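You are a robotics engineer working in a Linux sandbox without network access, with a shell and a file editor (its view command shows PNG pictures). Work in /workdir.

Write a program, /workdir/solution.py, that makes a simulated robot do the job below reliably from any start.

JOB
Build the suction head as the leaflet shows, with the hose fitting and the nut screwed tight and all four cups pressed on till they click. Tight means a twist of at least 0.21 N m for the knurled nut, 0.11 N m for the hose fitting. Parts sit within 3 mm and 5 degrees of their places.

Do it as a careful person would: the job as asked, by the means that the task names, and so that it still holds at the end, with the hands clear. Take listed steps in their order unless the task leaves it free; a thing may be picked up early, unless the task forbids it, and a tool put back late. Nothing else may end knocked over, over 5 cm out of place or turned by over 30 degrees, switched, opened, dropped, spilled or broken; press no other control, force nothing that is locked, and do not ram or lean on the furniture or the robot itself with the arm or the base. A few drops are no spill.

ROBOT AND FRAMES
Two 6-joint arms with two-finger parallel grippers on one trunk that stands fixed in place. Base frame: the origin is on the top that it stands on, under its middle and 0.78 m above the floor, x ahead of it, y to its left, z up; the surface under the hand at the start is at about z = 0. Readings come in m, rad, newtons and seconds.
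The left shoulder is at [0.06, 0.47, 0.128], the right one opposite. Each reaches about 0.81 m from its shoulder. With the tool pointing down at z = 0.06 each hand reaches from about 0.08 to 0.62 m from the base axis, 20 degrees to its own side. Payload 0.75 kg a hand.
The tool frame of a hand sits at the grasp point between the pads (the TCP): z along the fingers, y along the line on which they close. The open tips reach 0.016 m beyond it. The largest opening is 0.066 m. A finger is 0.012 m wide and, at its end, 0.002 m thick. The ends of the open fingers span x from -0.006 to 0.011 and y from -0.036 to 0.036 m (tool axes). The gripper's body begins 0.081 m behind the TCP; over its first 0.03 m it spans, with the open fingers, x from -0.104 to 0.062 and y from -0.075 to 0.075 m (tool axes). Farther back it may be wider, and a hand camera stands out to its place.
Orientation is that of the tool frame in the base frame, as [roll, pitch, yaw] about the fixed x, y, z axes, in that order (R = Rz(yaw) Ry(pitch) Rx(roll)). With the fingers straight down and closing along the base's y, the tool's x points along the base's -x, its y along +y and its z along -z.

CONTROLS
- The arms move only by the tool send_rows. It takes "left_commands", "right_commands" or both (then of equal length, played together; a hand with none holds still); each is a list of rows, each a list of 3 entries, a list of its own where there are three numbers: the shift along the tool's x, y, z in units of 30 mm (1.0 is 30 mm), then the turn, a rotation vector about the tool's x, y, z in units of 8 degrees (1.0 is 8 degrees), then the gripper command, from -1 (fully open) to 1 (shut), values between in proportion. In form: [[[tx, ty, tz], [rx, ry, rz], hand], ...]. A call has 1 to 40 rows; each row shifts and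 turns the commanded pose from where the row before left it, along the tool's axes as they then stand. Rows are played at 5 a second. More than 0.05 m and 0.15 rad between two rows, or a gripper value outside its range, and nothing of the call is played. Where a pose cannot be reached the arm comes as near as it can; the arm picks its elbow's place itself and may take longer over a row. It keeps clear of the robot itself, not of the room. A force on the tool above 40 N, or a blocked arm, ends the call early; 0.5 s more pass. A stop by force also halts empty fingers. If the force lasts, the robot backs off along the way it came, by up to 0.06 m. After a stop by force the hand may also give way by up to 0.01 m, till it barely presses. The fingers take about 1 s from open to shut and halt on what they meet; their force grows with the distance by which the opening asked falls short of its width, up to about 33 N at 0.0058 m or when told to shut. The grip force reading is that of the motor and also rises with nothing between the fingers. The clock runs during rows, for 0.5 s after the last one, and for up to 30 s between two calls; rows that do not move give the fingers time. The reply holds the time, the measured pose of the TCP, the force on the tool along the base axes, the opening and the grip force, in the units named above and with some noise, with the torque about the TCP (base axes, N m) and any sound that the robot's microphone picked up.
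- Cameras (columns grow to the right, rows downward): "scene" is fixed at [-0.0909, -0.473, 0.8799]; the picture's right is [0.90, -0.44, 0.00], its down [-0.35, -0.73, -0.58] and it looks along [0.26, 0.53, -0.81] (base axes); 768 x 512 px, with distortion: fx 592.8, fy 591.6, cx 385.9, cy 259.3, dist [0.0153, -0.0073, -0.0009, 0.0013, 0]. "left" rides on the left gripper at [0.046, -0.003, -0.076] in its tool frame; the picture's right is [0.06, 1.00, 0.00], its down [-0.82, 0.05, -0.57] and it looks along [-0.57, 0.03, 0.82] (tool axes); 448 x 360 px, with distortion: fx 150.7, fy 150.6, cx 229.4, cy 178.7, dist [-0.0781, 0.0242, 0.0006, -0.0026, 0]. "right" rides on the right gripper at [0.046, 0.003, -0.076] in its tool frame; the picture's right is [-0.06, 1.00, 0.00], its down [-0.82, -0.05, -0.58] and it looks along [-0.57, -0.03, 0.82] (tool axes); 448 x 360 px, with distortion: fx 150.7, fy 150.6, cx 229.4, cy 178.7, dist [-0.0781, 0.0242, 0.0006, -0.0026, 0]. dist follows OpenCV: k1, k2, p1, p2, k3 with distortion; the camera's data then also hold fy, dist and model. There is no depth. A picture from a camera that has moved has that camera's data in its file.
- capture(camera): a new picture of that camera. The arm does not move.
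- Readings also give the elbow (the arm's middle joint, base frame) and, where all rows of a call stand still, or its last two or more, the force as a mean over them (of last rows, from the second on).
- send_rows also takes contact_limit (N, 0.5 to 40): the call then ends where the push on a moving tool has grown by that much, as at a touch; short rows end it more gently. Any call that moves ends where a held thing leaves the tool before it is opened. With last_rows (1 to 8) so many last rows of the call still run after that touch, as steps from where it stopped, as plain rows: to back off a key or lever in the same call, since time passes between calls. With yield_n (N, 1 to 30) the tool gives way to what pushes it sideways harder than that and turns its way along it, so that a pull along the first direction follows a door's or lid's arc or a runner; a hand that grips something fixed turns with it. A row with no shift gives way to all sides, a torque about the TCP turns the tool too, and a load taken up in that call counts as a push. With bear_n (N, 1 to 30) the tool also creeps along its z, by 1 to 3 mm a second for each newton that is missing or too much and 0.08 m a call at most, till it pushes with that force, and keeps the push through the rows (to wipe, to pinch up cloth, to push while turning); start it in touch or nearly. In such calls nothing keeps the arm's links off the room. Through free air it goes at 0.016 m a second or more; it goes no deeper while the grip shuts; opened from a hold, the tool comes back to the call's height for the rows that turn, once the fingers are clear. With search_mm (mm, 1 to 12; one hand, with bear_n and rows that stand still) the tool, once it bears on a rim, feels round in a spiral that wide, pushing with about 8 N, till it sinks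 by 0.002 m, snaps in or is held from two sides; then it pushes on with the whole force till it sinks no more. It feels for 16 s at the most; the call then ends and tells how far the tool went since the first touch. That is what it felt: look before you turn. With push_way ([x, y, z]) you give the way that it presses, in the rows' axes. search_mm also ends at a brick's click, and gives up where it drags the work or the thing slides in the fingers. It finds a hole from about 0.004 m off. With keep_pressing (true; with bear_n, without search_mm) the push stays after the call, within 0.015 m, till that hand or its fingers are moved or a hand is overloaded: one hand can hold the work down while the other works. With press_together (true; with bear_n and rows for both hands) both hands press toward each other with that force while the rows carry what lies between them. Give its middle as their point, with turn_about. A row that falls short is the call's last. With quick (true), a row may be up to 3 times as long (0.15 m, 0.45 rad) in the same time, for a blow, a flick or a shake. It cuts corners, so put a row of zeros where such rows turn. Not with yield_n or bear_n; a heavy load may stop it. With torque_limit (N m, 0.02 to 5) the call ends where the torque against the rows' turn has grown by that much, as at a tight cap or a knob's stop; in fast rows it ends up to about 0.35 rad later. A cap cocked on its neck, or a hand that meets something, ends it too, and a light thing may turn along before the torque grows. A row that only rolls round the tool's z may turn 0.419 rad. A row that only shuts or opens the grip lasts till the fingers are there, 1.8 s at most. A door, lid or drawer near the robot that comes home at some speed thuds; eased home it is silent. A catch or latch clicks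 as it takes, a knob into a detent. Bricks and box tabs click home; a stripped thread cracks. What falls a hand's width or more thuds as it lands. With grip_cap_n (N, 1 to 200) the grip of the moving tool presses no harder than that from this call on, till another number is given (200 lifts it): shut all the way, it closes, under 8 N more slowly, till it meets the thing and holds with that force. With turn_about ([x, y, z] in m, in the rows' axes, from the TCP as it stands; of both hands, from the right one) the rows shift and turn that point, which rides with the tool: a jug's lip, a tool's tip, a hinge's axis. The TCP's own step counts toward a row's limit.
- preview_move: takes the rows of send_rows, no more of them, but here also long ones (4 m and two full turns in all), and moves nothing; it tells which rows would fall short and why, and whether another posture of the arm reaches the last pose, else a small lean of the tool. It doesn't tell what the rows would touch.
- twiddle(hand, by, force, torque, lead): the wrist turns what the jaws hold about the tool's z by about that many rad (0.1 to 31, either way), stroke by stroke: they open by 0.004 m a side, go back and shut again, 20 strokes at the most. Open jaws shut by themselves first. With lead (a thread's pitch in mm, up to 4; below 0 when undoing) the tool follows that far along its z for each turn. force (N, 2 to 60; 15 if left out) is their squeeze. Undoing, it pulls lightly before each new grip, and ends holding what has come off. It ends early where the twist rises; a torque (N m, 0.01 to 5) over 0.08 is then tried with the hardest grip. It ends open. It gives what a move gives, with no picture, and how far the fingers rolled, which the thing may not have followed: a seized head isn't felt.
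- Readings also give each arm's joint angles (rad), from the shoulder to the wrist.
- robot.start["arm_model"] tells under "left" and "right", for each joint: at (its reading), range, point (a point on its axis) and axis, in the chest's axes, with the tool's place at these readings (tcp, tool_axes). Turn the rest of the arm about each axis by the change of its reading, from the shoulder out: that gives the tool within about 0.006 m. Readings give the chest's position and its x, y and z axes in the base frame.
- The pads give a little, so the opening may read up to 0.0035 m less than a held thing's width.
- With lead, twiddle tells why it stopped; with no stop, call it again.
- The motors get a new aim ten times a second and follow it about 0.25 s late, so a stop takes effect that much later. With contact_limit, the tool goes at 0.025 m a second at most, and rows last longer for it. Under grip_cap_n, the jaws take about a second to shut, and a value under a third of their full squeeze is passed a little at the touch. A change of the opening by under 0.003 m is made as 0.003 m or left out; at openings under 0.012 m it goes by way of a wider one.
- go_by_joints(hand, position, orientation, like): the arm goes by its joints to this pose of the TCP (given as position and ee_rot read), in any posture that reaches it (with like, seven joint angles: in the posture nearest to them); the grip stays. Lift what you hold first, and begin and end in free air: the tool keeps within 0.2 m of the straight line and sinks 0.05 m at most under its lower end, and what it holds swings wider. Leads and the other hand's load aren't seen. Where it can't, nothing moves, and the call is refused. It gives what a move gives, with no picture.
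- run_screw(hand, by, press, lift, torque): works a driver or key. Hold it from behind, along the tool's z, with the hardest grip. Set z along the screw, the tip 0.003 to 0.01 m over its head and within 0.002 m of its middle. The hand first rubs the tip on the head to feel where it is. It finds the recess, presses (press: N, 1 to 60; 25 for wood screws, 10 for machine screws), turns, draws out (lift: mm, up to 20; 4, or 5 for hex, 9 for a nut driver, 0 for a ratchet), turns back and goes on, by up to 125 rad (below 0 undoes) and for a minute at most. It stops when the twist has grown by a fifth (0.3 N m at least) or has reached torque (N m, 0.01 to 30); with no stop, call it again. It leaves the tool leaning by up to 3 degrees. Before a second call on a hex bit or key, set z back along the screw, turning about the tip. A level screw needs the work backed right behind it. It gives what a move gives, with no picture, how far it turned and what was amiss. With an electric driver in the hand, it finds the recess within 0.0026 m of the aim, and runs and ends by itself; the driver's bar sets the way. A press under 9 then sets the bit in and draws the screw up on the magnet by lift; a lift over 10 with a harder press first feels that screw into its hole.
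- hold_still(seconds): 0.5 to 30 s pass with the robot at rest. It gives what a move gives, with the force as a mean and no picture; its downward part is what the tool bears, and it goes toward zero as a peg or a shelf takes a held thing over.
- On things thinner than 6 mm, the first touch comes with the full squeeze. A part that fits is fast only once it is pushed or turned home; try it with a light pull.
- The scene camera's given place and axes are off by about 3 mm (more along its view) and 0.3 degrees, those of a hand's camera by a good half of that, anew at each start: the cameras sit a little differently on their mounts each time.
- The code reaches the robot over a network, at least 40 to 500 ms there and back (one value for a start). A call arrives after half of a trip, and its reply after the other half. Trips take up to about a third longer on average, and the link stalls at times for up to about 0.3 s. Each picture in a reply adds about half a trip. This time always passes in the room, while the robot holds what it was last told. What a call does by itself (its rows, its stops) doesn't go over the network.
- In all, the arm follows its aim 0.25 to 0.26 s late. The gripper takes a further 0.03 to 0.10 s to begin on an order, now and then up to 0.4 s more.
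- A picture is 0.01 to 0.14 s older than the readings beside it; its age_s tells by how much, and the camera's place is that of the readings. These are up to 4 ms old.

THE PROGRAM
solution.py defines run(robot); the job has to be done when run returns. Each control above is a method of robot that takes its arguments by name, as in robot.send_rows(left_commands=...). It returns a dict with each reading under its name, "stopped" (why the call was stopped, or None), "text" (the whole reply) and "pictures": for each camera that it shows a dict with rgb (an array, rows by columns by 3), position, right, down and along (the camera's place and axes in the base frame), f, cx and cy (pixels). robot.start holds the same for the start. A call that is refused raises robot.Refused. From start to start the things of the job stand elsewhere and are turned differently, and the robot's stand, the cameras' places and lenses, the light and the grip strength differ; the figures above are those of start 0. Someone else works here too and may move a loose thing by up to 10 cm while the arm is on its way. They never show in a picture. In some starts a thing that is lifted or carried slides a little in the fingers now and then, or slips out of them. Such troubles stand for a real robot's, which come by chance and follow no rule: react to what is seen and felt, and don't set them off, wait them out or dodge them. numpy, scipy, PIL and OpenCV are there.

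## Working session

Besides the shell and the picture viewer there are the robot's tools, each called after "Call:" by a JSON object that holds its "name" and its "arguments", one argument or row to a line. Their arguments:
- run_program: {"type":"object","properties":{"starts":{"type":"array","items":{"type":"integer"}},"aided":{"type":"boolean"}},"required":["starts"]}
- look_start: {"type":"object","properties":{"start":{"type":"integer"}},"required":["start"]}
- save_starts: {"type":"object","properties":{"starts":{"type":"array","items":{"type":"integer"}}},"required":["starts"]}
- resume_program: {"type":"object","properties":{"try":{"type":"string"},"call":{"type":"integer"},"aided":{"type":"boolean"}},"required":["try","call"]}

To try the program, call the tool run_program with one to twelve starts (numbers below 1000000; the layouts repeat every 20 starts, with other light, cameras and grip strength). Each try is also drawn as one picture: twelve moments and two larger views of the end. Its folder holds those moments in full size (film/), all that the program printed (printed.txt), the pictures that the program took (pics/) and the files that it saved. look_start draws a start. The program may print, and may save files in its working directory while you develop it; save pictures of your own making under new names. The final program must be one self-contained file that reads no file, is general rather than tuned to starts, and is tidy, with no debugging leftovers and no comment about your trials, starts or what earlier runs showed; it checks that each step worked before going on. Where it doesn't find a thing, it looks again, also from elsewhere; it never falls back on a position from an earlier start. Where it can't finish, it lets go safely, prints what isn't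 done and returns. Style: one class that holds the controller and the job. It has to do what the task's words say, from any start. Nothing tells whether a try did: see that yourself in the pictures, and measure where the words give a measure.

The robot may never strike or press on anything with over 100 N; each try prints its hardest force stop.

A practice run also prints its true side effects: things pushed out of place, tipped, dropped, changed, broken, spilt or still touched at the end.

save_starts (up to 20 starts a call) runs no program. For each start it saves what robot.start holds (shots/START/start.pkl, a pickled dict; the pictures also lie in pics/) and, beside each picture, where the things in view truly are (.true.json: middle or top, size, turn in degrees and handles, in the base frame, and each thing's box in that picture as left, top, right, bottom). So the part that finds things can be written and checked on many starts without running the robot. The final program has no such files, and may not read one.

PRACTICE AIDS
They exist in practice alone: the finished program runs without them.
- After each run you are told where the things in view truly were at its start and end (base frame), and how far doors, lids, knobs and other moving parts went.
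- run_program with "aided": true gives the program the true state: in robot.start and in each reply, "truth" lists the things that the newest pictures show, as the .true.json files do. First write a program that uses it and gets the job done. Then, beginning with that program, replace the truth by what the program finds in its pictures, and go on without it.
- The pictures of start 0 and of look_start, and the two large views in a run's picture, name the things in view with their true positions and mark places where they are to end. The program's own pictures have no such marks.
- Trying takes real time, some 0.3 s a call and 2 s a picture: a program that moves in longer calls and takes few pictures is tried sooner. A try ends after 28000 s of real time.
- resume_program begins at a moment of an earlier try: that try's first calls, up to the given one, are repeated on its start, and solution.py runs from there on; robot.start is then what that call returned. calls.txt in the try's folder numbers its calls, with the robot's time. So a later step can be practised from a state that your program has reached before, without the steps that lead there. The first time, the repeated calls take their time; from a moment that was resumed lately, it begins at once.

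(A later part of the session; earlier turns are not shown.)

```bash
cd /workdir/runs; for s in 40 45 46 48; do echo == $s; grep -E "TROUBLE|CRASH|STEP|line up|shake|sunk|mounted" 029_start$s/log.txt | cut -c1-170 | head -120; done | head -330
```

```text
== 40
[1 1s] STEP 0 find the parts cpu 0
[29 55s] STEP 1 lay the block ready cpu 17
[34 64s] STEP 2 put in the hose fitting cpu 18
[56 101s] line up fitting [ 0.3 -0.1 -0.2] [-0.3  0.3 -0.8]
[82 139s] line up fitting [ 0.   0.  -0.1] [ 0.3  0.1 -1.7]
[83 141s] sunk fitting 4.42
[88 151s] mounted fitting [-0. -0.] [ 0.   0.  -4.5]
[89 152s] STEP 3 tighten the hose fitting cpu 21
[121 235s] STEP 4 lay on the gasket cpu 22
[147 277s] line up gasket [-0.1  0.2 -0. ] [-0.2  1.5 -3.2]
[152 286s] line up gasket [-0.1 -0.2  0.2] [ 0.5 -0.3 -1.1]
[154 293s] shake 1 from 30.14 to 24.95 [-0.7  1.5 24.9]
[156 299s] shake 2 from 24.95 to 21.46 [-0.8  1.5 21.4]
[158 306s] shake 3 from 21.46 to 19.78 [ 0.3  1.5 19.8]
[158 306s] sunk gasket 19.78
[158 306s] TROUBLE lay on the gasket the gasket does not go on
[167 319s] line up gasket [-0.1 -0.2  0.1] [ 1.   0.6 -1.8]
[197 364s] line up gasket [-0.1 -0.1  0.3] [ 0.3  0.5 -1.6]
[203 375s] sunk gasket 2.05
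[207 380s] mounted gasket [-0.4  0.4] [-0.3 -0.2 -1. ]
[208 382s] STEP 5 put in stem 1 cpu 24
[231 423s] line up stem [-0.3  0.3 -0. ] [-0.1  0.2 -3.2]
[235 430s] sunk stem 1.01
[239 435s] mounted stem [0. 0.] [-0.  0.  0.]
[240 437s] STEP 6 put in stem 2 cpu 27
[262 469s] line up stem [-0.2  0.1 -0.1] [ 0.3 -0.6 -2.7]
[266 479s] shake 1 from 13.08 to 2.82 [ 44.5  -0.7 -10.2]
[267 481s] sunk stem 0.73
[271 486s] mounted stem [-0. -0.] [-0.  0.  0.]
[272 487s] STEP 7 put in stem 3 cpu 30
[295 531s] line up stem [ 0.  -0.2  0.1] [ 0.9 -0.2 -2.7]
[299 538s] sunk stem 1.37
[303 543s] mounted stem [-0. -0.] [0. 0. 0.]
[304 544s] STEP 8 put in stem 4 cpu 31
[326 578s] line up stem [-0.2  0.3 -0.2] [ 0.2 -0.5 -0.2]
[330 585s] sunk stem 1.19
[334 590s] mounted stem [0. 0.] [ 0. -0.  0.]
[335 592s] STEP 9 lay on the clamp plate cpu 33
[360 630s] line up plate [-0.1  0.1  0.1] [ 0.3 -0.1 -3.5]
[367 642s] sunk plate -0.07259721982164069
[371 647s] mounted plate [-0.6  0.4] [ 0.7  0.9 -0.3]
[372 648s] STEP 10 put on the nut cpu 34
[395 685s] line up nut [0.4 0.1 0.1] [-0.2  0.8 -3.9]
[421 722s] line up nut [0.4 0.3 0. ] [-1.1  0.5 -4.5]
[426 731s] line up nut [-0.   0.2 -0.1] [-0.6  0.2 -2. ]
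[428 735s] sunk nut 7.78
[433 742s] mounted nut [-0.  0.] [ 0.  0. -7.]
[434 744s] STEP 11 tighten the nut cpu 39
[483 922s] STEP 12 put on cup 1 cpu 40
[507 965s] line up cup [0.6 0.3 0.3] [-0.1  1.9 -5. ]
[512 974s] line up cup [-0.   0.2 -0. ] [ 0.  -0.  -2.1]
[516 981s] sunk cup 1.48
[520 986s] mounted cup [ 0. -0.] [-0.  0.  0.]
[521 987s] STEP 13 put on cup 2 cpu 43
[544 1029s] line up cup [0.  0.1 0. ] [-0.8 -0.3 -3.8]
[546 1033s] sunk cup 0.22
[550 1037s] mounted cup [0. 0.] [ 0.  0. -0.]
[551 1039s] STEP 14 put on cup 3 cpu 46
[573 1074s] line up cup [-0.4  0.1 -0. ] [-0.3 -0.2 -3.8]
[576 1080s] sunk cup 1.12
[580 1085s] mounted cup [ 0. -0.] [ 0. -0. -0.]
[581 1087s] STEP 15 put on cup 4 cpu 50
[603 1121s] line up cup [-0.   0.1 -0.1] [ 0.4 -0.4 -1.8]
[607 1131s] shake 1 from 1.95 to 1.75 [82.9 -0.4 35.7]
[609 1138s] shake 2 from 1.75 to 1.65 [82.7 -0.3 35.6]
[611 1144s] shake 3 from 1.65 to 1.05 [82.4 -0.3 35. ]
[611 1144s] sunk cup 1.05
[615 1149s] mounted cup [0. 0.] [0. 0. 0.]
[616 1151s] STEP 16 press on cup 1 cpu 53
[631 1173s] STEP 17 press on cup 2 cpu 53
[647 1197s] STEP 18 press on cup 3 cpu 54
[662 1224s] STEP 19 press on cup 4 cpu 54
== 45
[1 1s] STEP 0 find the parts cpu 0
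[29 63s] STEP 1 lay the block ready cpu 19
[52 108s] line up block [-0.3 -0.1 -0. ] [ 0.5 -1.3 -0.4]
[62 130s] STEP 2 put in the hose fitting cpu 20
[84 174s] line up fitting [0.  0.1 0. ] [-0.  -0.1 -2.5]
[110 216s] line up fitting [ 0.3 -0.2 -0.3] [ 0.5  0.9 -0.4]
[115 226s] line up fitting [-0.1 -0.1 -0. ] [ 0.4  0.5 -2.3]
[118 235s] shake 1 from 8.15 to 7.85 [120.3   1.2   0.4]
[120 242s] shake 2 from 7.85 to 7.86 [119.9   1.4   0.4]
[122 249s] shake 3 from 7.86 to 3.87 [122.1  -0.7  -3.6]
[122 249s] sunk fitting 3.87
[127 258s] mounted fitting [0. 0.] [-0.  -0.  -4.5]
[128 260s] STEP 3 tighten the hose fitting cpu 25
[160 358s] STEP 4 lay on the gasket cpu 25
[186 404s] line up gasket [ 0.2  0.3 -0.2] [-0.9  1.2 -2.1]
[191 414s] line up gasket [0.  0.1 0.3] [-0.1  0.6 -1.2]
[193 421s] shake 1 from 30.2 to 24.56 [ 0.2  1.7 24.6]
[199 436s] shake 2 from 14.3 to 13.8 [ 1.2  1.7 13.8]
[202 445s] shake 3 from 12.6 to 7.5 [0.2 1.2 7.5]
[202 445s] sunk gasket 7.5
[202 445s] TROUBLE lay on the gasket the gasket does not go on
[211 458s] line up gasket [0.3 0.1 0.1] [ 1.   0.4 -2.5]
[224 482s] TROUBLE lay on the gasket something is under the left hand
[235 501s] TROUBLE lay on the gasket something is under the left hand
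[263 548s] line up gasket [-0.   0.3  0.1] [ 0.3  0.4 -1.1]
[269 560s] sunk gasket 0.67
[273 565s] mounted gasket [-0.2  0.3] [ 0.6 -0.4  0.2]
[274 567s] STEP 5 put in stem 1 cpu 28
[297 610s] line up stem [-0.2  0.2 -0.4] [-0.5 -0.  -2.9]
[300 616s] sunk stem 0.89
[304 621s] mounted stem [0. 0.] [-0. -0.  0.]
[305 623s] STEP 6 put in stem 2 cpu 31
[328 664s] line up stem [-0.2 -0.2 -0. ] [ 0.4 -1.1  0.3]
[333 675s] line up stem [-0.3 -0.1 -0.1] [-0.3 -1.1 -0.9]
[338 685s] line up stem [-0.2  0.1 -0. ] [-0.3 -0.8 -1.9]
[341 694s] shake 1 from 15.01 to 8.29 [45.1 -0.  -4.7]
[345 704s] shake 2 from 2.73 to 2.77 [ 45.4   0.8 -10.2]
[347 711s] shake 3 from 2.77 to 2.46 [ 45.4   0.8 -10.5]
[347 711s] sunk stem 2.46
[347 711s] TROUBLE put in stem 2 the stem does not go on
[356 725s] line up stem [-0.1  0.2 -0.2] [-1.3 -0.9 -1.6]
[384 778s] line up stem [ 0.5 -0.1  0.1] [ 1.2  1.5 -1.6]
[389 788s] line up stem [ 0.1 -0.1  0. ] [ 0.4  0.4 -2.2]
[397 808s] shake 1 from 1.97 to 0.77 [ 43.2   0.5 -12.3]
[397 808s] sunk stem 0.77
[401 812s] mounted stem [0. 0.] [-0. -0.  0.]
[402 814s] STEP 7 put in stem 3 cpu 36
[425 856s] line up stem [0.1 0.2 0.1] [-2.   0.7 -3.3]
[430 867s] line up stem [0.1 0.  0. ] [-0.3  0.4 -2.6]
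[434 878s] shake 1 from 13.3 to 8.26 [-43.6   0.7  -4.7]
[437 886s] shake 2 from 5.51 to 2.84 [-43.5   0.9 -10.2]
[440 895s] shake 3 from 1.93 to 0.33 [-43.2   1.  -12.7]
[440 895s] sunk stem 0.33
[444 900s] mounted stem [-0. -0.] [ 0.  0. -0.]
[445 902s] STEP 8 put in stem 4 cpu 39
[467 938s] line up stem [-0.   0.2 -0.2] [-0.4  0.6 -1.5]
[473 953s] shake 1 from 1.57 to 1.53 [-83.3   0.8 -11.5]
[475 960s] shake 2 from 1.53 to 1.53 [-83.1   1.  -11.5]
[477 967s] shake 3 from 1.53 to 1.56 [-83.    1.1 -11.5]
[477 967s] sunk stem 1.56
[481 972s] mounted stem [ 0. -0.] [0. 0. 0.]
[482 974s] STEP 9 lay on the clamp plate cpu 41
[507 1015s] line up plate [ 0.1 -0.1  0.3] [ 0.6  0.1 -1.3]
[510 1024s] shake 1 from 35.3 to 35.18 [-1.2  0.2 43.2]
[512 1031s] shake 2 from 35.18 to 35.18 [-1.4  0.2 43.1]
[514 1038s] shake 3 from 35.18 to 35.17 [-3.3 -1.1 43.1]
[514 1038s] sunk plate 35.17
[514 1038s] TROUBLE lay on the clamp plate the plate does not go on
[523 1052s] line up plate [-0.1 -0.  -0.4] [ 0.8 -0.7 -0.2]
[553 1101s] line up plate [-0.1 -0.   0. ] [-0.5 -0.4 -3.3]
[560 1118s] shake 1 from 21.3 to 21.3 [-2.4  1.4 29.3]
[562 1125s] shake 2 from 21.3 to 7.39 [ 0.8  0.8 15.4]
[563 1127s] sunk plate 1.47
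[567 1132s] mounted plate [ 0.8 -0.3] [ 1.6 -1.   0.1]
[568 1134s] STEP 10 put on the nut cpu 43
[591 1178s] line up nut [0.  0.2 0. ] [-0.9  0.1 -3.5]
[593 1182s] sunk nut 7.63
[598 1193s] mounted nut [ 0. -0.] [ 0.  0. -7.]
[599 1195s] STEP 11 tighten the nut cpu 46
[644 1369s] STEP 12 put on cup 1 cpu 47
[667 1409s] line up cup [-0.3  0.   0.1] [-0.5 -0.3 -4.5]
[671 1420s] shake 1 from 9.91 to 2.8 [-83.5  -0.1  36.8]
[672 1422s] sunk cup 0.49
[676 1427s] mounted cup [ 0. -0.] [ 0. -0.  0.]
[677 1429s] STEP 13 put on cup 2 cpu 50
[699 1470s] line up cup [-0.2  0.  -0.1] [-0.9 -0.2 -3.8]
[703 1478s] sunk cup 0.19
[707 1483s] mounted cup [ 0. -0.] [ 0. -0.  0.]
[708 1484s] STEP 14 put on cup 3 cpu 53
[730 1525s] line up cup [-0.3  0.3  0.1] [-1.3 -0.1 -1.9]
[735 1535s] line up cup [-0.3  0.1 -0.1] [-0.6 -0.6 -3.2]
[738 1542s] sunk cup -1.1
[742 1546s] mounted cup [0. 0.] [-0.  0.  0.]
[743 1548s] STEP 15 put on cup 4 cpu 56
[765 1587s] line up cup [ 0.1  0.2 -0.1] [-1.1  1.  -2.2]
[770 1597s] line up cup [-0.3 -0.   0.2] [ 0.2 -0.9 -3.1]
[776 1612s] shake 1 from 3.12 to -1.89 [84.4 -0.5 32.1]
[776 1612s] sunk cup -1.89
[780 1617s] mounted cup [-0. -0.] [-0.  0.  0.]
[781 1619s] STEP 16 press on cup 1 cpu 59
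[793 1639s] STEP 17 press on cup 2 cpu 59
[807 1662s] STEP 18 press on cup 3 cpu 60
[821 1690s] STEP 19 press on cup 4 cpu 60
== 46
[1 1s] STEP 0 find the parts cpu 0
[29 52s] STEP 1 lay the block ready cpu 14
[34 60s] STEP 2 put in the hose fitting cpu 15
[56 102s] line up fitting [-0.   0.2  0.1] [-0.2  0.1 -3.5]
[82 140s] line up fitting [ 0.3  0.1 -0. ] [-0.4  0.4 -1.1]
[85 149s] shake 1 from 6.61 to 3.64 [122.    0.4  -3.9]
[85 149s] sunk fitting 3.64
[90 157s] mounted fitting [0. 0.] [ 0.  -0.  -4.5]
[91 158s] STEP 3 tighten the hose fitting cpu 19
[123 250s] STEP 4 lay on the gasket cpu 19
[149 292s] line up gasket [0.1 0.1 0.2] [-0.3  0.2 -3.3]
[152 300s] shake 1 from 29.77 to 29.03 [ 2.5  0.1 29. ]
[154 306s] shake 2 from 29.03 to 28.83 [ 3.9 -0.4 28.8]
[156 313s] shake 3 from 28.83 to 28.51 [ 4.6 -0.9 28.5]
[156 313s] sunk gasket 28.51
[156 313s] TROUBLE lay on the gasket the gasket does not go on
[165 325s] line up gasket [ 0.2  0.1 -0.3] [-0.8  0.1 -3.8]
[195 370s] line up gasket [-0.2 -0.  -0.2] [0.4 0.2 0.4]
[201 382s] sunk gasket 2.83
[205 386s] mounted gasket [ 0.3 -0.1] [-0.2 -0.8 -0.8]
[206 388s] STEP 5 put in stem 1 cpu 22
[229 427s] line up stem [ 0.2 -0.2 -0.1] [ 0.8  0.6 -1.6]
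[233 437s] shake 1 from 11.96 to 3.56 [84.  -0.1 -9.4]
[234 439s] sunk stem -0.09504244864938505
[238 444s] mounted stem [ 0. -0.] [-0. -0.  0.]
[239 445s] STEP 6 put in stem 2 cpu 25
[262 485s] line up stem [-0.1 -0.2  0. ] [ 0.2 -0.4 -0.9]
[266 492s] sunk stem 0.45
[270 497s] mounted stem [0. 0.] [ 0.  0. -0.]
[271 498s] STEP 7 put in stem 3 cpu 27
[293 533s] line up stem [ 0.2 -0.   0. ] [-0.4 -0.7 -2.1]
[297 540s] sunk stem 0.64
[301 544s] mounted stem [-0. -0.] [0. 0. 0.]
[302 546s] STEP 8 put in stem 4 cpu 29
[324 579s] line up stem [ 0.1 -0.   0.2] [-0.1 -0.2 -1.4]
[327 585s] sunk stem 0.31
[331 589s] mounted stem [0. 0.] [-0.  0.  0.]
[332 591s] STEP 9 lay on the clamp plate cpu 31
[384 668s] line up plate [ 0.5 -0.1  0. ] [0.3 1.5 0.3]
[389 678s] line up plate [0.1 0.  0.2] [ 0.3  0.1 -0.3]
[393 688s] shake 1 from 28.74 to 25.34 [ 0.1  0.7 33.3]
[395 694s] shake 2 from 25.34 to 20.13 [-0.5  1.  28.1]
[401 708s] shake 3 from 13.89 to 6.91 [ 0.4  1.2 14.9]
[401 708s] sunk plate 6.91
[401 708s] TROUBLE lay on the clamp plate the plate does not go on
[403 710s] TROUBLE lay on the clamp plate there is no place for the plate
[405 712s] TROUBLE lay on the clamp plate there is no place for the plate
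[407 715s] TROUBLE lay on the clamp plate there is no place for the plate
[409 717s] TROUBLE lay on the clamp plate there is no place for the plate
[411 718s] TROUBLE draw back there is no place for the plate
[413 719s] TROUBLE draw back there is no place for the plate
[415 720s] TROUBLE draw back there is no place for the plate
[417 722s] TROUBLE draw back there is no place for the plate
[419 723s] TROUBLE draw back there is no place for the plate
== 48
[1 1s] STEP 0 find the parts cpu 0
[29 56s] STEP 1 lay the block ready cpu 15
[51 92s] line up block [0.1 0.1 0. ] [-0.2 -1.1 -3. ]
[61 110s] STEP 2 put in the hose fitting cpu 17
[77 139s] TROUBLE put in the hose fitting the fitting slipped out of the fingers
[127 218s] line up fitting [-0.   0.2 -0.1] [-0.7 -0.6 -2.1]
[153 262s] line up fitting [ 0.4 -0.3  0.2] [0.7 0.3 0.3]
[156 271s] shake 1 from 6.41 to 3.49 [122.7  -0.1  -4. ]
[156 271s] sunk fitting 3.49
[161 280s] mounted fitting [ 0. -0.] [-0.   0.  -4.5]
[162 281s] STEP 3 tighten the hose fitting cpu 24
[194 382s] STEP 4 lay on the gasket cpu 25
[220 428s] line up gasket [-0.1 -0.   0.1] [ 0.3  0.1 -1. ]
[227 442s] sunk gasket 1.89
[231 446s] mounted gasket [0.  0.3] [ 0.9 -0.4 -1.1]
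[232 448s] STEP 5 put in stem 1 cpu 26
[255 487s] line up stem [-0.3  0.1  0. ] [ 0.8 -0.1 -3. ]
[260 497s] sunk stem 0.27
[264 502s] mounted stem [-0.  0.] [-0.  0. -0.]
[265 503s] STEP 6 put in stem 2 cpu 28
[288 544s] line up stem [0.1 0.2 0.1] [ 0.1  1.  -2.1]
[293 554s] line up stem [ 0.  -0.1 -0.2] [-0.1 -0.2 -1.9]
[299 566s] sunk stem 1.09
[303 571s] mounted stem [-0. -0.] [-0.  0. -0.]
[304 572s] STEP 7 put in stem 3 cpu 30
[326 606s] line up stem [-0.1 -0.  -0.2] [-0.1  0.2 -2.5]
[329 612s] sunk stem 0.52
[333 617s] mounted stem [-0. -0.] [ 0.  0. -0.]
[334 618s] STEP 8 put in stem 4 cpu 32
[356 666s] line up stem [0.1 0.2 0.1] [ 0.7  1.3 -2.1]
[361 676s] line up stem [0.  0.5 0. ] [-1.9  0.3 -2.8]
[366 686s] line up stem [ 0.   0.3 -0.1] [-0.4 -0.2 -2.9]
[369 694s] shake 1 from 16.3 to 15.82 [-81.9   2.2   3. ]
[371 701s] shake 2 from 15.82 to 15.7 [-82.1   1.4   2.9]
[373 707s] shake 3 from 15.7 to 4.49 [-85.8  -0.   -8.5]
[373 707s] sunk stem 4.49
[373 707s] TROUBLE put in stem 4 the stem does not go on
[382 721s] line up stem [-0.2 -0.   0.1] [ 0.9 -0.1 -1.4]
[410 770s] line up stem [ 0.1 -0.1 -0.2] [-0.  -0.4 -1.2]
[417 784s] sunk stem 1.18
[421 788s] mounted stem [ 0. -0.] [0. 0. 0.]
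[422 790s] STEP 9 lay on the clamp plate cpu 37
[447 829s] line up plate [-0.1  0.2 -0.2] [ 1.  -1.6 -3.8]
[452 839s] line up plate [0.  0.1 0. ] [ 0.2 -0.6 -2.3]
[457 851s] shake 1 from 25.3 to 17.17 [ 0.5  0.9 25.2]
[465 870s] shake 2 from 2.41 to -0.47 [-0.1  0.9  7.5]
[465 870s] sunk plate -0.47
[469 874s] mounted plate [ 0.5 -0.1] [-0.3 -0.6  0. ]
[470 876s] STEP 10 put on the nut cpu 38
[493 917s] line up nut [-0.  0. -0.] [ 0.1  1.  -3.7]
[498 927s] line up nut [ 0.   0.  -0.1] [-0.4  0.1 -0.5]
[499 929s] sunk nut 8.18
[504 938s] mounted nut [-0.  0.] [-0.  0. -7.]
[505 940s] STEP 11 tighten the nut cpu 39
[550 1120s] STEP 12 put on cup 1 cpu 40
[574 1166s] line up cup [-0.2  0.  -0.1] [-0.3  0.2  0.3]
[579 1178s] shake 1 from 1.96 to 2.56 [-83.6   0.6  36.5]
[581 1185s] shake 2 from 2.56 to 3.35 [-83.5   1.1  37.3]
[583 1192s] shake 3 from 3.35 to 3.21 [-83.1   1.1  37.2]
[583 1192s] sunk cup 3.21
[583 1192s] TROUBLE put on cup 1 the cup does not go on
[592 1205s] line up cup [ 0.   0.1 -0. ] [ 0.4  0.2 -0.9]
[620 1252s] line up cup [-0.3 -0.1  0.2] [-0.3 -0.  -0.3]
[624 1263s] shake 1 from 2.61 to 1.3 [-83.7   0.6  35.3]
[624 1263s] sunk cup 1.3
[628 1268s] mounted cup [-0. -0.] [0. 0. 0.]
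[629 1269s] STEP 13 put on cup 2 cpu 49
[652 1308s] line up cup [0. 0. 0.] [-0.2  0.  -4. ]
[656 1318s] shake 1 from 5.31 to 4.28 [-47.6   1.   38.3]
[658 1325s] shake 2 from 4.28 to -3.54 [-45.2  -0.2  30.5]
[658 1325s] sunk cup -3.54
[662 1330s] mounted cup [-0.  0.] [0. 0. 0.]
[663 1332s] STEP 14 put on cup 3 cpu 52
[685 1370s] line up cup [ 0.  -0.   0.1] [ 0.8 -0.3 -3.5]
[688 1375s] sunk cup 0.38
[692 1380s] mounted cup [ 0. -0.] [-0.  0.  0.]
[693 1382s] STEP 15 put on cup 4 cpu 55
[715 1420s] line up cup [ 0.2 -0.1 -0.1] [ 0.6  0.4 -2.8]
[718 1426s] sunk cup 0.66
[722 1431s] mounted cup [0. 0.] [-0. -0.  0.]
[723 1433s] STEP 16 press on cup 1 cpu 57
[736 1454s] STEP 17 press on cup 2 cpu 57
[748 1472s] STEP 18 press on cup 3 cpu 57
[762 1499s] STEP 19 press on cup 4 cpu 58
```

```bash
cd /workdir/runs; for s in 45; do echo == $s; grep -E "load|take|fetch|shows" 029_start$s/log.txt | cut -c1-120 | head -150; done
```

```text
== 45
[43 90s] take block gap 0.0558 centred by 0.22
[44 90s]    load block [16.6  0.  -4.2] [ 0.1 -0.4]
[47 99s]    load block [16.8  0.  -3.8] [ 0.2 -0. ]
[50 103s]    load block [16.8  0.  -3.9] [0.2 0.2]
[68 144s]    shows fitting 534 0.51 [-0.6  1.6 -1.2]
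[71 148s]    shows fitting 455 0.41 [ 0.2  1.4 -1.5]
[75 156s] take fitting gap 0.0234 centred by -0.96
[76 156s]    load fitting 0.65 turn 0.8 [1.8 0.4 0.4]
[79 165s]    load fitting 0.35 turn 1.5 [ 1.2 -0.2  0.6]
[82 170s]    load fitting 0.36 turn 0.9 [ 1.  -0.2  0.5]
[92 185s] fetch fitting right 3.18 0.0
[94 189s]    shows fitting 362 0.53 [-0.   0.2  0.5]
[97 194s]    shows fitting 417 0.53 [-0.2  0.3  1.1]
[101 202s] take fitting gap 0.0204 centred by 0.33
[102 202s]    load fitting 0.46 turn -0.6 [-0.4 -0.1  0.3]
[105 207s]    load fitting 0.52 turn 0.4 [-0.8 -0.4  2. ]
[108 212s]    load fitting 0.59 turn 0.5 [-0.7 -0.4  1.9]
[127 258s]    shows fitting 361 0.57 [-0.1 -0.5  0.4]
[130 265s]    shows fitting 346 0.61 [ 0.6  0.  -0.3]
[133 269s]    shows fitting 408 0.57 [ 0.5 -0.2  0.3]
[159 356s]    shows fitting 350 0.42 [-0.7 -0.2 -1.5]
[166 370s] fetch gasket left 2.72 0.0
[175 386s] take gasket gap 0.0456 centred by -0.22
[176 386s]    load gasket [ 2.9  0.1 12.3] [ 0.2 -0.1]
[179 392s]    load gasket [ 2.7 -0.  18.8] [-0.2 -1.6]
[181 394s]    load gasket [ 1.9  0.  18.9] [-0.3 -0.7]
[184 399s]    load gasket [ 1.9  0.  18.9] [-0.2 -0.5]
[206 449s]    load gasket [ 2.2  0.  18.1] [ 0.  -0.3]
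[209 454s]    load gasket [ 2.1  0.1 18.1] [-0.1 -0.2]
[221 476s] fetch gasket left 2.72 0.0
[232 495s] fetch gasket left 2.72 0.0
[243 515s] fetch gasket left 2.72 0.0
[252 531s] take gasket gap 0.0456 centred by 0.023461025041095245
[253 531s]    load gasket [ 2.9  0.1 17.1] [ 0.2 -0.4]
[256 536s]    load gasket [ 2.3  0.1 17.4] [ 0.5 -0.3]
[258 539s]    load gasket [ 2.2  0.1 17.5] [ 0.5 -0.1]
[261 543s]    load gasket [ 2.4  0.1 17.4] [ 0.5 -0.2]
[278 572s] fetch stem right 3.14 5.0
[281 583s]    shows stem 343 0.47 [-0.7 -0.6  0.1]
[284 587s]    shows stem 430 0.56 [ 0.   0.  -0.9]
[288 595s] take stem gap 0.0084 centred by 0.12
[289 595s]    load stem 0.45 turn -1.7 [-1.2 -0.2  1.1]
[292 601s]    load stem 0.4 turn -2.3 [-2.2 -0.3  1.6]
[295 605s]    load stem 0.34 turn -1.2 [-1.7 -0.2  2.3]
[304 621s]    shows stem 357 0.45 [ 1.4  1.4 -1.1]
[310 631s] fetch stem left 3.08 10.0
[312 636s]    shows stem 372 0.47 [ 0.5 -0.3 -0.5]
[315 640s]    shows stem 444 0.56 [ 0.6 -1.  -1.5]
[319 648s] take stem gap 0.0087 centred by 0.19
[320 648s]    load stem 0.4 turn -0.6 [-2.2  0.   3.1]
[323 655s]    load stem 0.38 turn -0.1 [-1.7  0.2  5.4]
[326 660s]    load stem 0.36 turn 0.4 [-1.4 -0.1  4.9]
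[351 716s]    load stem 0.38 turn 1.8 [-0.6  0.2  4.8]
[354 721s]    load stem 0.34 turn 0.6 [-0.9 -0.2  3.9]
[366 746s] fetch stem right 3.2 0.0
[368 752s]    shows stem 315 0.45 [-0.5 -0.3 -0.3]
[371 756s]    shows stem 420 0.56 [ 0.  -0.2 -0.5]
[375 764s] take stem gap 0.0087 centred by -1.5
[376 764s]    load stem 0.45 turn -0.4 [-0.5 -0.1  1.7]
[379 769s]    load stem 0.42 turn -0.4 [-1.1 -0.5  2.7]
[382 774s]    load stem 0.34 turn 0.0 [-0.6 -0.3  2.6]
[401 812s]    shows stem 339 0.42 [ 1.3  1.7 -0.1]
[407 825s] fetch stem left 3.17 0.0
[409 830s]    shows stem 309 0.46 [-1.   0.5  0.4]
[412 834s]    shows stem 408 0.42 [0.2 0.6 0.2]
[416 842s] take stem gap 0.0087 centred by 0.043742017303408536
[417 842s]    load stem 0.29 turn 0.5 [-0.8  0.2  2.7]
[420 847s]    load stem 0.34 turn -1.1 [-1.3  0.4  1.1]
[423 852s]    load stem 0.41 turn -8.8 [-4.4  0.1  1.3]
[444 900s]    shows stem 330 0.64 [ 0.5 -1.1  1.3]
[449 907s] fetch stem left 3.2 0.0
[451 912s]    shows stem 305 0.39 [-0.2 -0.2  0.7]
[454 916s]    shows stem 418 0.34 [-0.9  0.3  0.8]
[458 924s] take stem gap 0.0087 centred by -0.04460336143577436
[459 924s]    load stem 0.48 turn -0.1 [ 0.6 -0.1  0.7]
[462 929s]    load stem 0.51 turn -7.3 [-3.1  0.6  3.6]
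[465 934s]    load stem 0.36 turn -5.4 [-1.5  0.1 -1.4]
[481 972s]    shows stem 343 0.66 [ 0.6 -0.9  0.6]
[487 984s] fetch plate right 3.14 0.0
[496 998s] take plate gap 0.0438 centred by -1.55
[497 998s]    load plate [ 2.3 -0.1 15.5] [0.6 0. ]
[500 1004s]    load plate [ 2.3 -0.1 15.2] [0.7 0.2]
[502 1006s]    load plate [ 2.3 -0.1 15.3] [0.7 0.2]
[505 1010s]    load plate [ 2.3 -0.2 15.3] [0.7 0.3]
[518 1043s]    load plate [ 2.3 -0.2 14.9] [0.4 0.4]
[521 1048s]    load plate [ 2.3 -0.2 15.1] [0.5 0.4]
[533 1069s] fetch plate right 3.14 0.0
[542 1084s] take plate gap 0.0438 centred by -0.060681626822633956
[543 1084s]    load plate [ 3.1 -0.1 18.5] [ 1.1 -0.2]
[546 1090s]    load plate [ 3.2 -0.1 18.2] [ 1.5 -0.4]
[548 1092s]    load plate [ 3.4 -0.1 18. ] [ 1.5 -0.4]
[551 1097s]    load plate [ 3.3 -0.1 18.1] [ 1.4 -0.5]
[573 1145s] fetch nut left 3.19 0.0
[575 1151s]    shows nut 179 0.58 [ 0.7 -1.2 -1.9]
[578 1156s]    shows nut 219 0.45 [ 0.6 -1.  -1.5]
[582 1164s] take nut gap 0.0282 centred by 0.005716983096070556
[583 1164s]    load nut 0.37 turn 3.9 [ 1.5 -0.1 -1. ]
[586 1169s]    load nut 0.38 turn -14.1 [-4.1  0.2  2.5]
[589 1174s]    load nut 0.42 turn -5.7 [ 3.  -0.1 -3.4]
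[598 1193s]    shows nut 177 0.58 [-1.6  0.4 -2.6]
[602 1205s]    shows nut 181 0.54 [ 1.   1.7 -2.6]
[605 1210s]    shows nut 215 0.54 [ 0.7  2.  -2.2]
[643 1367s]    shows nut 195 0.58 [-0.1  1.4 -1.7]
[649 1376s] fetch cup right 2.87 15.0
[651 1380s]    shows cup 330 0.86 [ 1.2  1.2 -1.6]
[654 1385s]    shows cup 379 0.82 [ 0.6  1.4 -0.9]
[658 1394s] take cup gap 0.021 centred by 0.29
[659 1394s]    load cup 0.51 turn -0.4 [-2.9 -0.3  4.4]
[662 1400s]    load cup 0.53 turn -2.4 [-4.   0.1  5.3]
[665 1405s]    load cup 0.81 turn -1.9 [-1.9 -0.1  1.3]
[676 1427s]    shows cup 304 0.74 [ 1.   0.9 -1.1]
[681 1435s] fetch cup right 3.08 10.0
[683 1440s]    shows cup 317 0.86 [ 0.4 -0.2 -1.3]
[686 1444s]    shows cup 363 0.84 [ 0.1  0.2 -0.7]
[690 1454s] take cup gap 0.0207 centred by -0.060396295181227015
[691 1454s]    load cup 0.53 turn -1.7 [-2.3 -0.3  4.2]
[694 1460s]    load cup 0.58 turn -2.1 [-2.5 -0.1  4.2]
[697 1465s]    load cup 0.75 turn -1.7 [-0.8  0.   0.6]
[707 1483s]    shows cup 312 0.71 [ 0.7 -0.7 -0.7]
[712 1490s] fetch cup right 3.2 0.0
[714 1495s]    shows cup 273 0.93 [-0.1 -0.8 -0.5]
[717 1500s]    shows cup 359 0.92 [-0.6 -0.9  0.7]
[721 1510s] take cup gap 0.0204 centred by 0.24
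[722 1510s]    load cup 0.66 turn -0.6 [-1.1 -0.1  3.1]
[725 1515s]    load cup 0.52 turn -3.3 [-3.6 -0.4  1.3]
[728 1521s]    load cup 0.79 turn -0.6 [-0.3 -0.2 -3.2]
[742 1546s]    shows cup 295 0.75 [ 0.3  0.7 -1.6]
[747 1555s] fetch cup right 3.19 0.0
[749 1558s]    shows cup 287 0.92 [-0.1 -0.4 -0.3]
[752 1563s]    shows cup 357 0.93 [-0.4 -0.5  0.5]
[756 1572s] take cup gap 0.0213 centred by -0.050665236405677945
[757 1572s]    load cup 0.62 turn -0.4 [-1.  -0.2  3.3]
[760 1578s]    load cup 0.54 turn -7.9 [-6.3 -0.2  3.3]
[763 1582s]    load cup 0.72 turn -1.2 [-0.7 -0.2 -2.6]
[780 1617s]    shows cup 290 0.74 [ 0.4  0.6 -1.3]
[783 1620s]    shows cup 279 0.64 [ 0.3  0.4 -1.6]
[795 1640s]    shows cup 265 0.6 [ 0.5  0.8 -1.3]
[810 1670s]    shows cup 263 0.76 [ 0.8 -0.6 -1.3]
[823 1691s]    shows cup 280 0.8 [ 1.  -0.4 -0.8]
```

```bash
cd /workdir/runs; grep -hE "stroke|press " 029_start4[058]/log.txt | grep -E "True|press" | cut -c1-140; sed -n '/STEP 2/,/STEP 3/p' 029_start48/log.txt | cut -c1-150 | head -60
```

```text
[112 223s] stroke False True turned 1.39 total 16.21 twist -0.20 gap 0.0205 [122.4  -0.8  21.3]
[117 231s] stroke True True turned 0.04 total 16.24 twist -0.04 gap 0.0205 [122.9  -0.9  21.3]
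[474 906s] stroke False True turned 0.89 total 37.03 twist -0.24 gap 0.0278 [ 3.1  0.1 36.6]
[479 918s] stroke True True turned 0.52 total 37.56 twist -0.25 gap 0.0275 [ 3.3  0.1 36.2]
[616 1151s] STEP 16 press on cup 1 cpu 53
[624 1163s] press 14 [-1.8, -3.3, 16.3] [78.7  2.  78.2]
[625 1164s] press 19 [-0.4, -0.2, 20.4] [78.6  2.  78.2]
[626 1166s] press 24 [-0.2, -0.4, 22.1] [78.7  2.1 78.1]
[627 1167s] press 29 [-4.3, -8.8, 21.2] [78.6  2.2 78. ]
[628 1169s] press 34 [1.1, 3.9, 31.9] [79.   2.1 77.2]
[631 1173s] STEP 17 press on cup 2 cpu 53
[639 1186s] press 14 [1.0, 5.0, 18.5] [38.5  0.7 78.7]
[640 1187s] press 19 [0.6, 3.9, 21.8] [38.5  0.7 78.7]
[641 1189s] press 24 [-2.2, -3.3, 24.2] [38.5  0.7 78.6]
[642 1190s] press 29 [-1.4, -4.0, 25.1] [38.5  0.6 78.5]
[643 1192s] press 34 [-3.6, -9.6, 27.9] [38.5  0.8 78.5]
[644 1193s] press 39 [-6.3, -13.0, 29.0] [38.5  0.5 77.6]
[647 1197s] STEP 18 press on cup 3 cpu 54
[656 1215s] press 14 [-4.3, 8.4, 12.0] [-38.7   1.9  77.8]
[657 1216s] press 19 [-5.0, 9.4, 13.6] [-38.6   2.   77.7]
[658 1218s] press 24 [-0.7, 1.0, 20.6] [-38.6   2.2  77.6]
[659 1219s] press 29 [-1.1, 3.2, 24.5] [-38.3   1.6  76.7]
[662 1224s] STEP 19 press on cup 4 cpu 54
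[670 1236s] press 14 [0.2, 2.3, 13.8] [-77.2   3.2  77.9]
[671 1238s] press 19 [-3.9, 6.7, 14.9] [-77.5   3.1  76.8]
[151 342s] stroke False True turned 1.30 total 16.15 twist -0.18 gap 0.0204 [121.9  -4.1  20.5]
[156 352s] stroke True True turned 0.11 total 16.26 twist -0.02 gap 0.0204 [122.6  -4.7  20.5]
[635 1347s] stroke False True turned 4.88 total 35.77 twist -0.22 gap 0.0288 [ 1.6 -1.  37. ]
[640 1364s] stroke True True turned 0.68 total 36.45 twist -0.22 gap 0.0276 [ 0.5 -1.6 36.7]
[781 1619s] STEP 16 press on cup 1 cpu 59
[789 1633s] press 14 [-4.4, -6.7, 12.1] [78.9  3.2 77.5]
[790 1634s] press 19 [-4.5, -8.2, 14.2] [79.2  3.  76.3]
[793 1639s] STEP 17 press on cup 2 cpu 59
[801 1653s] press 14 [-3.4, -5.8, 13.6] [39.6  2.2 77.2]
[802 1654s] press 19 [-5.1, -9.4, 15.2] [39.4  2.3 77.2]
[803 1656s] press 24 [-5.9, -10.5, 18.0] [39.4  2.3 77.1]
[804 1658s] press 29 [-5.2, -9.2, 21.3] [39.6  2.4 76. ]
[807 1662s] STEP 18 press on cup 3 cpu 60
[816 1682s] press 14 [1.2, -1.5, 14.7] [-38.3   1.7  77.7]
[817 1684s] press 19 [-5.3, 10.2, 14.4] [-38.3   1.8  77.5]
[818 1685s] press 24 [-6.0, 11.5, 16.5] [-38.4   2.   76.4]
[821 1690s] STEP 19 press on cup 4 cpu 60
[829 1704s] press 14 [5.3, -8.0, 7.4] [-78.9   1.2  77.9]
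[830 1705s] press 19 [4.4, -8.1, 10.9] [-79.2   0.9  77.7]
[831 1707s] press 24 [1.1, -2.8, 12.9] [-79.4   0.8  77.7]
[832 1708s] press 29 [4.1, -6.9, 16.9] [-79.3   0.9  76.6]
[185 366s] stroke False True turned 1.32 total 16.11 twist -0.16 gap 0.0205 [123.5  -2.   22.1]
[190 377s] stroke True True turned 0.25 total 16.36 twist -0.08 gap 0.0205 [124.   -2.3  21.8]
[541 1101s] stroke False True turned 4.87 total 35.81 twist -0.23 gap 0.0277 [ 3.6 -1.6 36.2]
[546 1115s] stroke True True turned 0.38 total 36.19 twist -0.16 gap 0.0289 [ 2.8 -1.3 36.1]
[723 1433s] STEP 16 press on cup 1 cpu 57
[731 1446s] press 14 [3.1, 4.4, 15.1] [78.5  0.6 77.6]
[732 1447s] press 19 [1.4, -0.4, 16.8] [78.4  0.7 77.5]
[733 1449s] press 24 [0.8, 1.6, 20.2] [77.9  0.5 76.4]
[736 1454s] STEP 17 press on cup 2 cpu 57
[744 1466s] press 14 [-5.0, -8.5, 11.4] [37.9 -0.2 77.5]
[745 1468s] press 19 [-4.0, -9.2, 15.5] [37.9 -0.3 76.8]
[748 1472s] STEP 18 press on cup 3 cpu 57
[757 1491s] press 14 [-2.1, 4.0, 9.1] [-39.1   2.8  77.1]
[758 1493s] press 19 [2.5, -7.1, 20.0] [-39.5   3.   77. ]
[759 1494s] press 24 [2.8, -6.6, 19.5] [-39.3   2.7  76.5]
[762 1499s] STEP 19 press on cup 4 cpu 58
[770 1512s] press 14 [3.0, -4.7, 5.4] [-79.7   2.2  77.7]
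[771 1513s] press 19 [4.2, -7.1, 11.3] [-79.8   2.2  77.7]
[772 1515s] press 24 [3.5, -5.5, 13.3] [-79.8   2.2  77.7]
[773 1516s] press 29 [-3.0, 4.9, 10.0] [-80.8   1.4  77.2]
[774 1518s] press 34 [3.6, -4.5, 20.0] [-80.7   1.4  76.6]
[61 110s] STEP 2 put in the hose fitting cpu 17
[64 117s]    seen board 201:0.77 block 205:0.86 gasket 110:0.95 plate 194:0.96
[66 120s]    seen board 87:0.99 block 0:0.00 gasket 31:0.71 plate 148:0.99
[66 120s] inspect fitting 214 0.37 [ 204.  -405.5   11.6] [-0.7  1.5  1. ] 89
[66 120s] move fitting right 1.71 55.0 [ 264.2 -234.5    6. ]
[68 124s]    seen board 39:1.00 block 0:0.00 gasket 0:0.00 plate 0:0.00
[68 124s]    shows fitting 363 0.34 [-0.1  0.5  0.1]
[71 128s]    seen board 25:1.00 block 0:0.00 gasket 0:0.00 plate 0:0.00
[71 128s]    shows fitting 462 0.35 [-0.3  0.4  0. ]
[74 135s] reach fitting right error [-0.1 -2.2 -1.2 -0.1  0.  -0. ]
[75 136s] take fitting gap 0.0232 centred by 0.08822991349746008
[76 136s]    seen board 21:1.00 block 0:0.00 gasket 0:0.00 plate 0:0.00
[76 136s]    load fitting 0.37 turn -2.5 [-0.1  0.1  0.3]
[77 139s]    send_rows stopped in row 6 (right hand): the held thing left the tool 
[77 139s] TROUBLE put in the hose fitting the fitting slipped out of the fingers
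[82 146s]    seen board 241:1.00 block 220:0.99 gasket 194:0.99 plate 143:0.96
[83 146s]    seen board 241:1.00 block 220:0.99 gasket 194:0.99 plate 143:0.96
[85 149s]    seen board 184:0.99 block 74:1.00 gasket 63:0.98 plate 0:0.00
[87 151s]    seen board 159:0.93 block 191:0.96 gasket 62:0.98 plate 0:0.00
[89 154s]    seen board 135:0.97 block 199:0.91 gasket 125:0.99 plate 101:0.99
[91 156s]    seen board 220:1.00 block 121:0.88 gasket 87:1.00 plate 56:1.00
[93 159s]    seen board 221:0.94 block 209:0.93 gasket 84:0.93 plate 122:0.84
[96 165s]    seen board 95:1.00 block 49:0.98 gasket 0:0.00 plate 65:0.78
[98 167s]    seen board 40:1.00 block 114:0.85 gasket 0:0.00 plate 57:0.98
[100 169s]    seen board 122:1.00 block 74:0.96 gasket 108:0.98 plate 126:1.00
[102 171s]    seen board 134:1.00 block 98:0.92 gasket 75:0.99 plate 88:0.97
[104 175s]    seen board 262:0.87 block 208:0.87 gasket 127:0.94 plate 106:0.93
[105 178s] spot fitting [ 230.4 -445.9   12. ] 0.32 41 0.23 85
[105 178s] spot fitting [ 215.3 -384.7   50. ] 0.1 -37 0.1 41
[107 182s]    seen board 87:0.69 block 21:0.41 gasket 108:0.95 plate 194:0.95
[109 185s]    seen board 96:0.96 block 131:0.84 gasket 131:0.98 plate 144:0.97
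[109 185s] inspect fitting 208 0.36 [ 198.3 -447.7   11.5] [-63.3  -3.3   1.6] 88
[109 185s] move fitting right 1.87 50.0 [ 248.9 -249.7    6. ]
[111 189s]    seen board 20:1.00 block 0:0.00 gasket 0:0.00 plate 0:0.00
[111 189s]    shows fitting 353 0.35 [-0.5  0.6 -0.5]
[114 194s]    seen board 15:1.00 block 0:0.00 gasket 0:0.00 plate 0:0.00
[114 194s]    shows fitting 427 0.39 [-0.6  0.3 -0.3]
[117 200s] reach fitting right error [-0.1 -3.1  0.9  0.2 -0.5 -0.4]
[118 201s] take fitting gap 0.0236 centred by -0.46
[119 201s]    seen board 20:1.00 block 0:0.00 gasket 0:0.00 plate 0:0.00
[119 201s]    load fitting 0.37 turn -1.0 [0.  0.2 0.8]
[122 210s]    seen board 46:0.98 block 42:0.90 gasket 0:0.00 plate 0:0.00
[122 210s]    load fitting 0.5 turn 5.1 [-0.4 -0.4  4.9]
[125 214s]    seen board 33:0.97 block 31:0.81 gasket 0:0.00 plate 0:0.00
[125 214s]    load fitting 0.48 turn 4.1 [-0.5 -0.2  4.7]
[127 218s] line up fitting [-0.   0.2 -0.1] [-0.7 -0.6 -2.1]
[133 229s]    seen board 28:1.00 block 25:0.92 gasket 0:0.00 plate 0:0.00
[135 230s]    seen board 40:1.00 block 38:0.82 gasket 0:0.00 plate 0:0.00
[135 230s] inspect fitting 367 0.54 [ 248.4 -249.2    6. ] [-1.3 -0.4 -2.1] 0
[135 230s] fetch fitting right 3.19 0.0
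[137 238s]    seen board 71:1.00 block 0:0.00 gasket 0:0.00 plate 134:0.99
[137 238s]    shows fitting 370 0.59 [ 0.7 -0.1  0.6]
[140 242s]    seen board 55:0.98 block 0:0.00 gasket 0:0.00 plate 134:0.98
[140 242s]    shows fitting 424 0.52 [0.1 0.2 1.1]
[143 248s] reach fitting right error [-3.   1.1 -6.4 -0.5 -1.  -1.2]
[144 250s] take fitting gap 0.0205 centred by 0.61
[145 250s]    seen board 19:1.00 block 0:0.00 gasket 0:0.00 plate 76:0.91
[145 250s]    load fitting 0.42 turn -0.2 [-0.5 -0.2 -0.3]
[148 254s]    seen board 60:0.97 block 75:0.77 gasket 103:0.93 plate 96:0.94
[148 254s]    load fitting 0.54 turn -0.8 [-1.7 -0.3  1.7]
```

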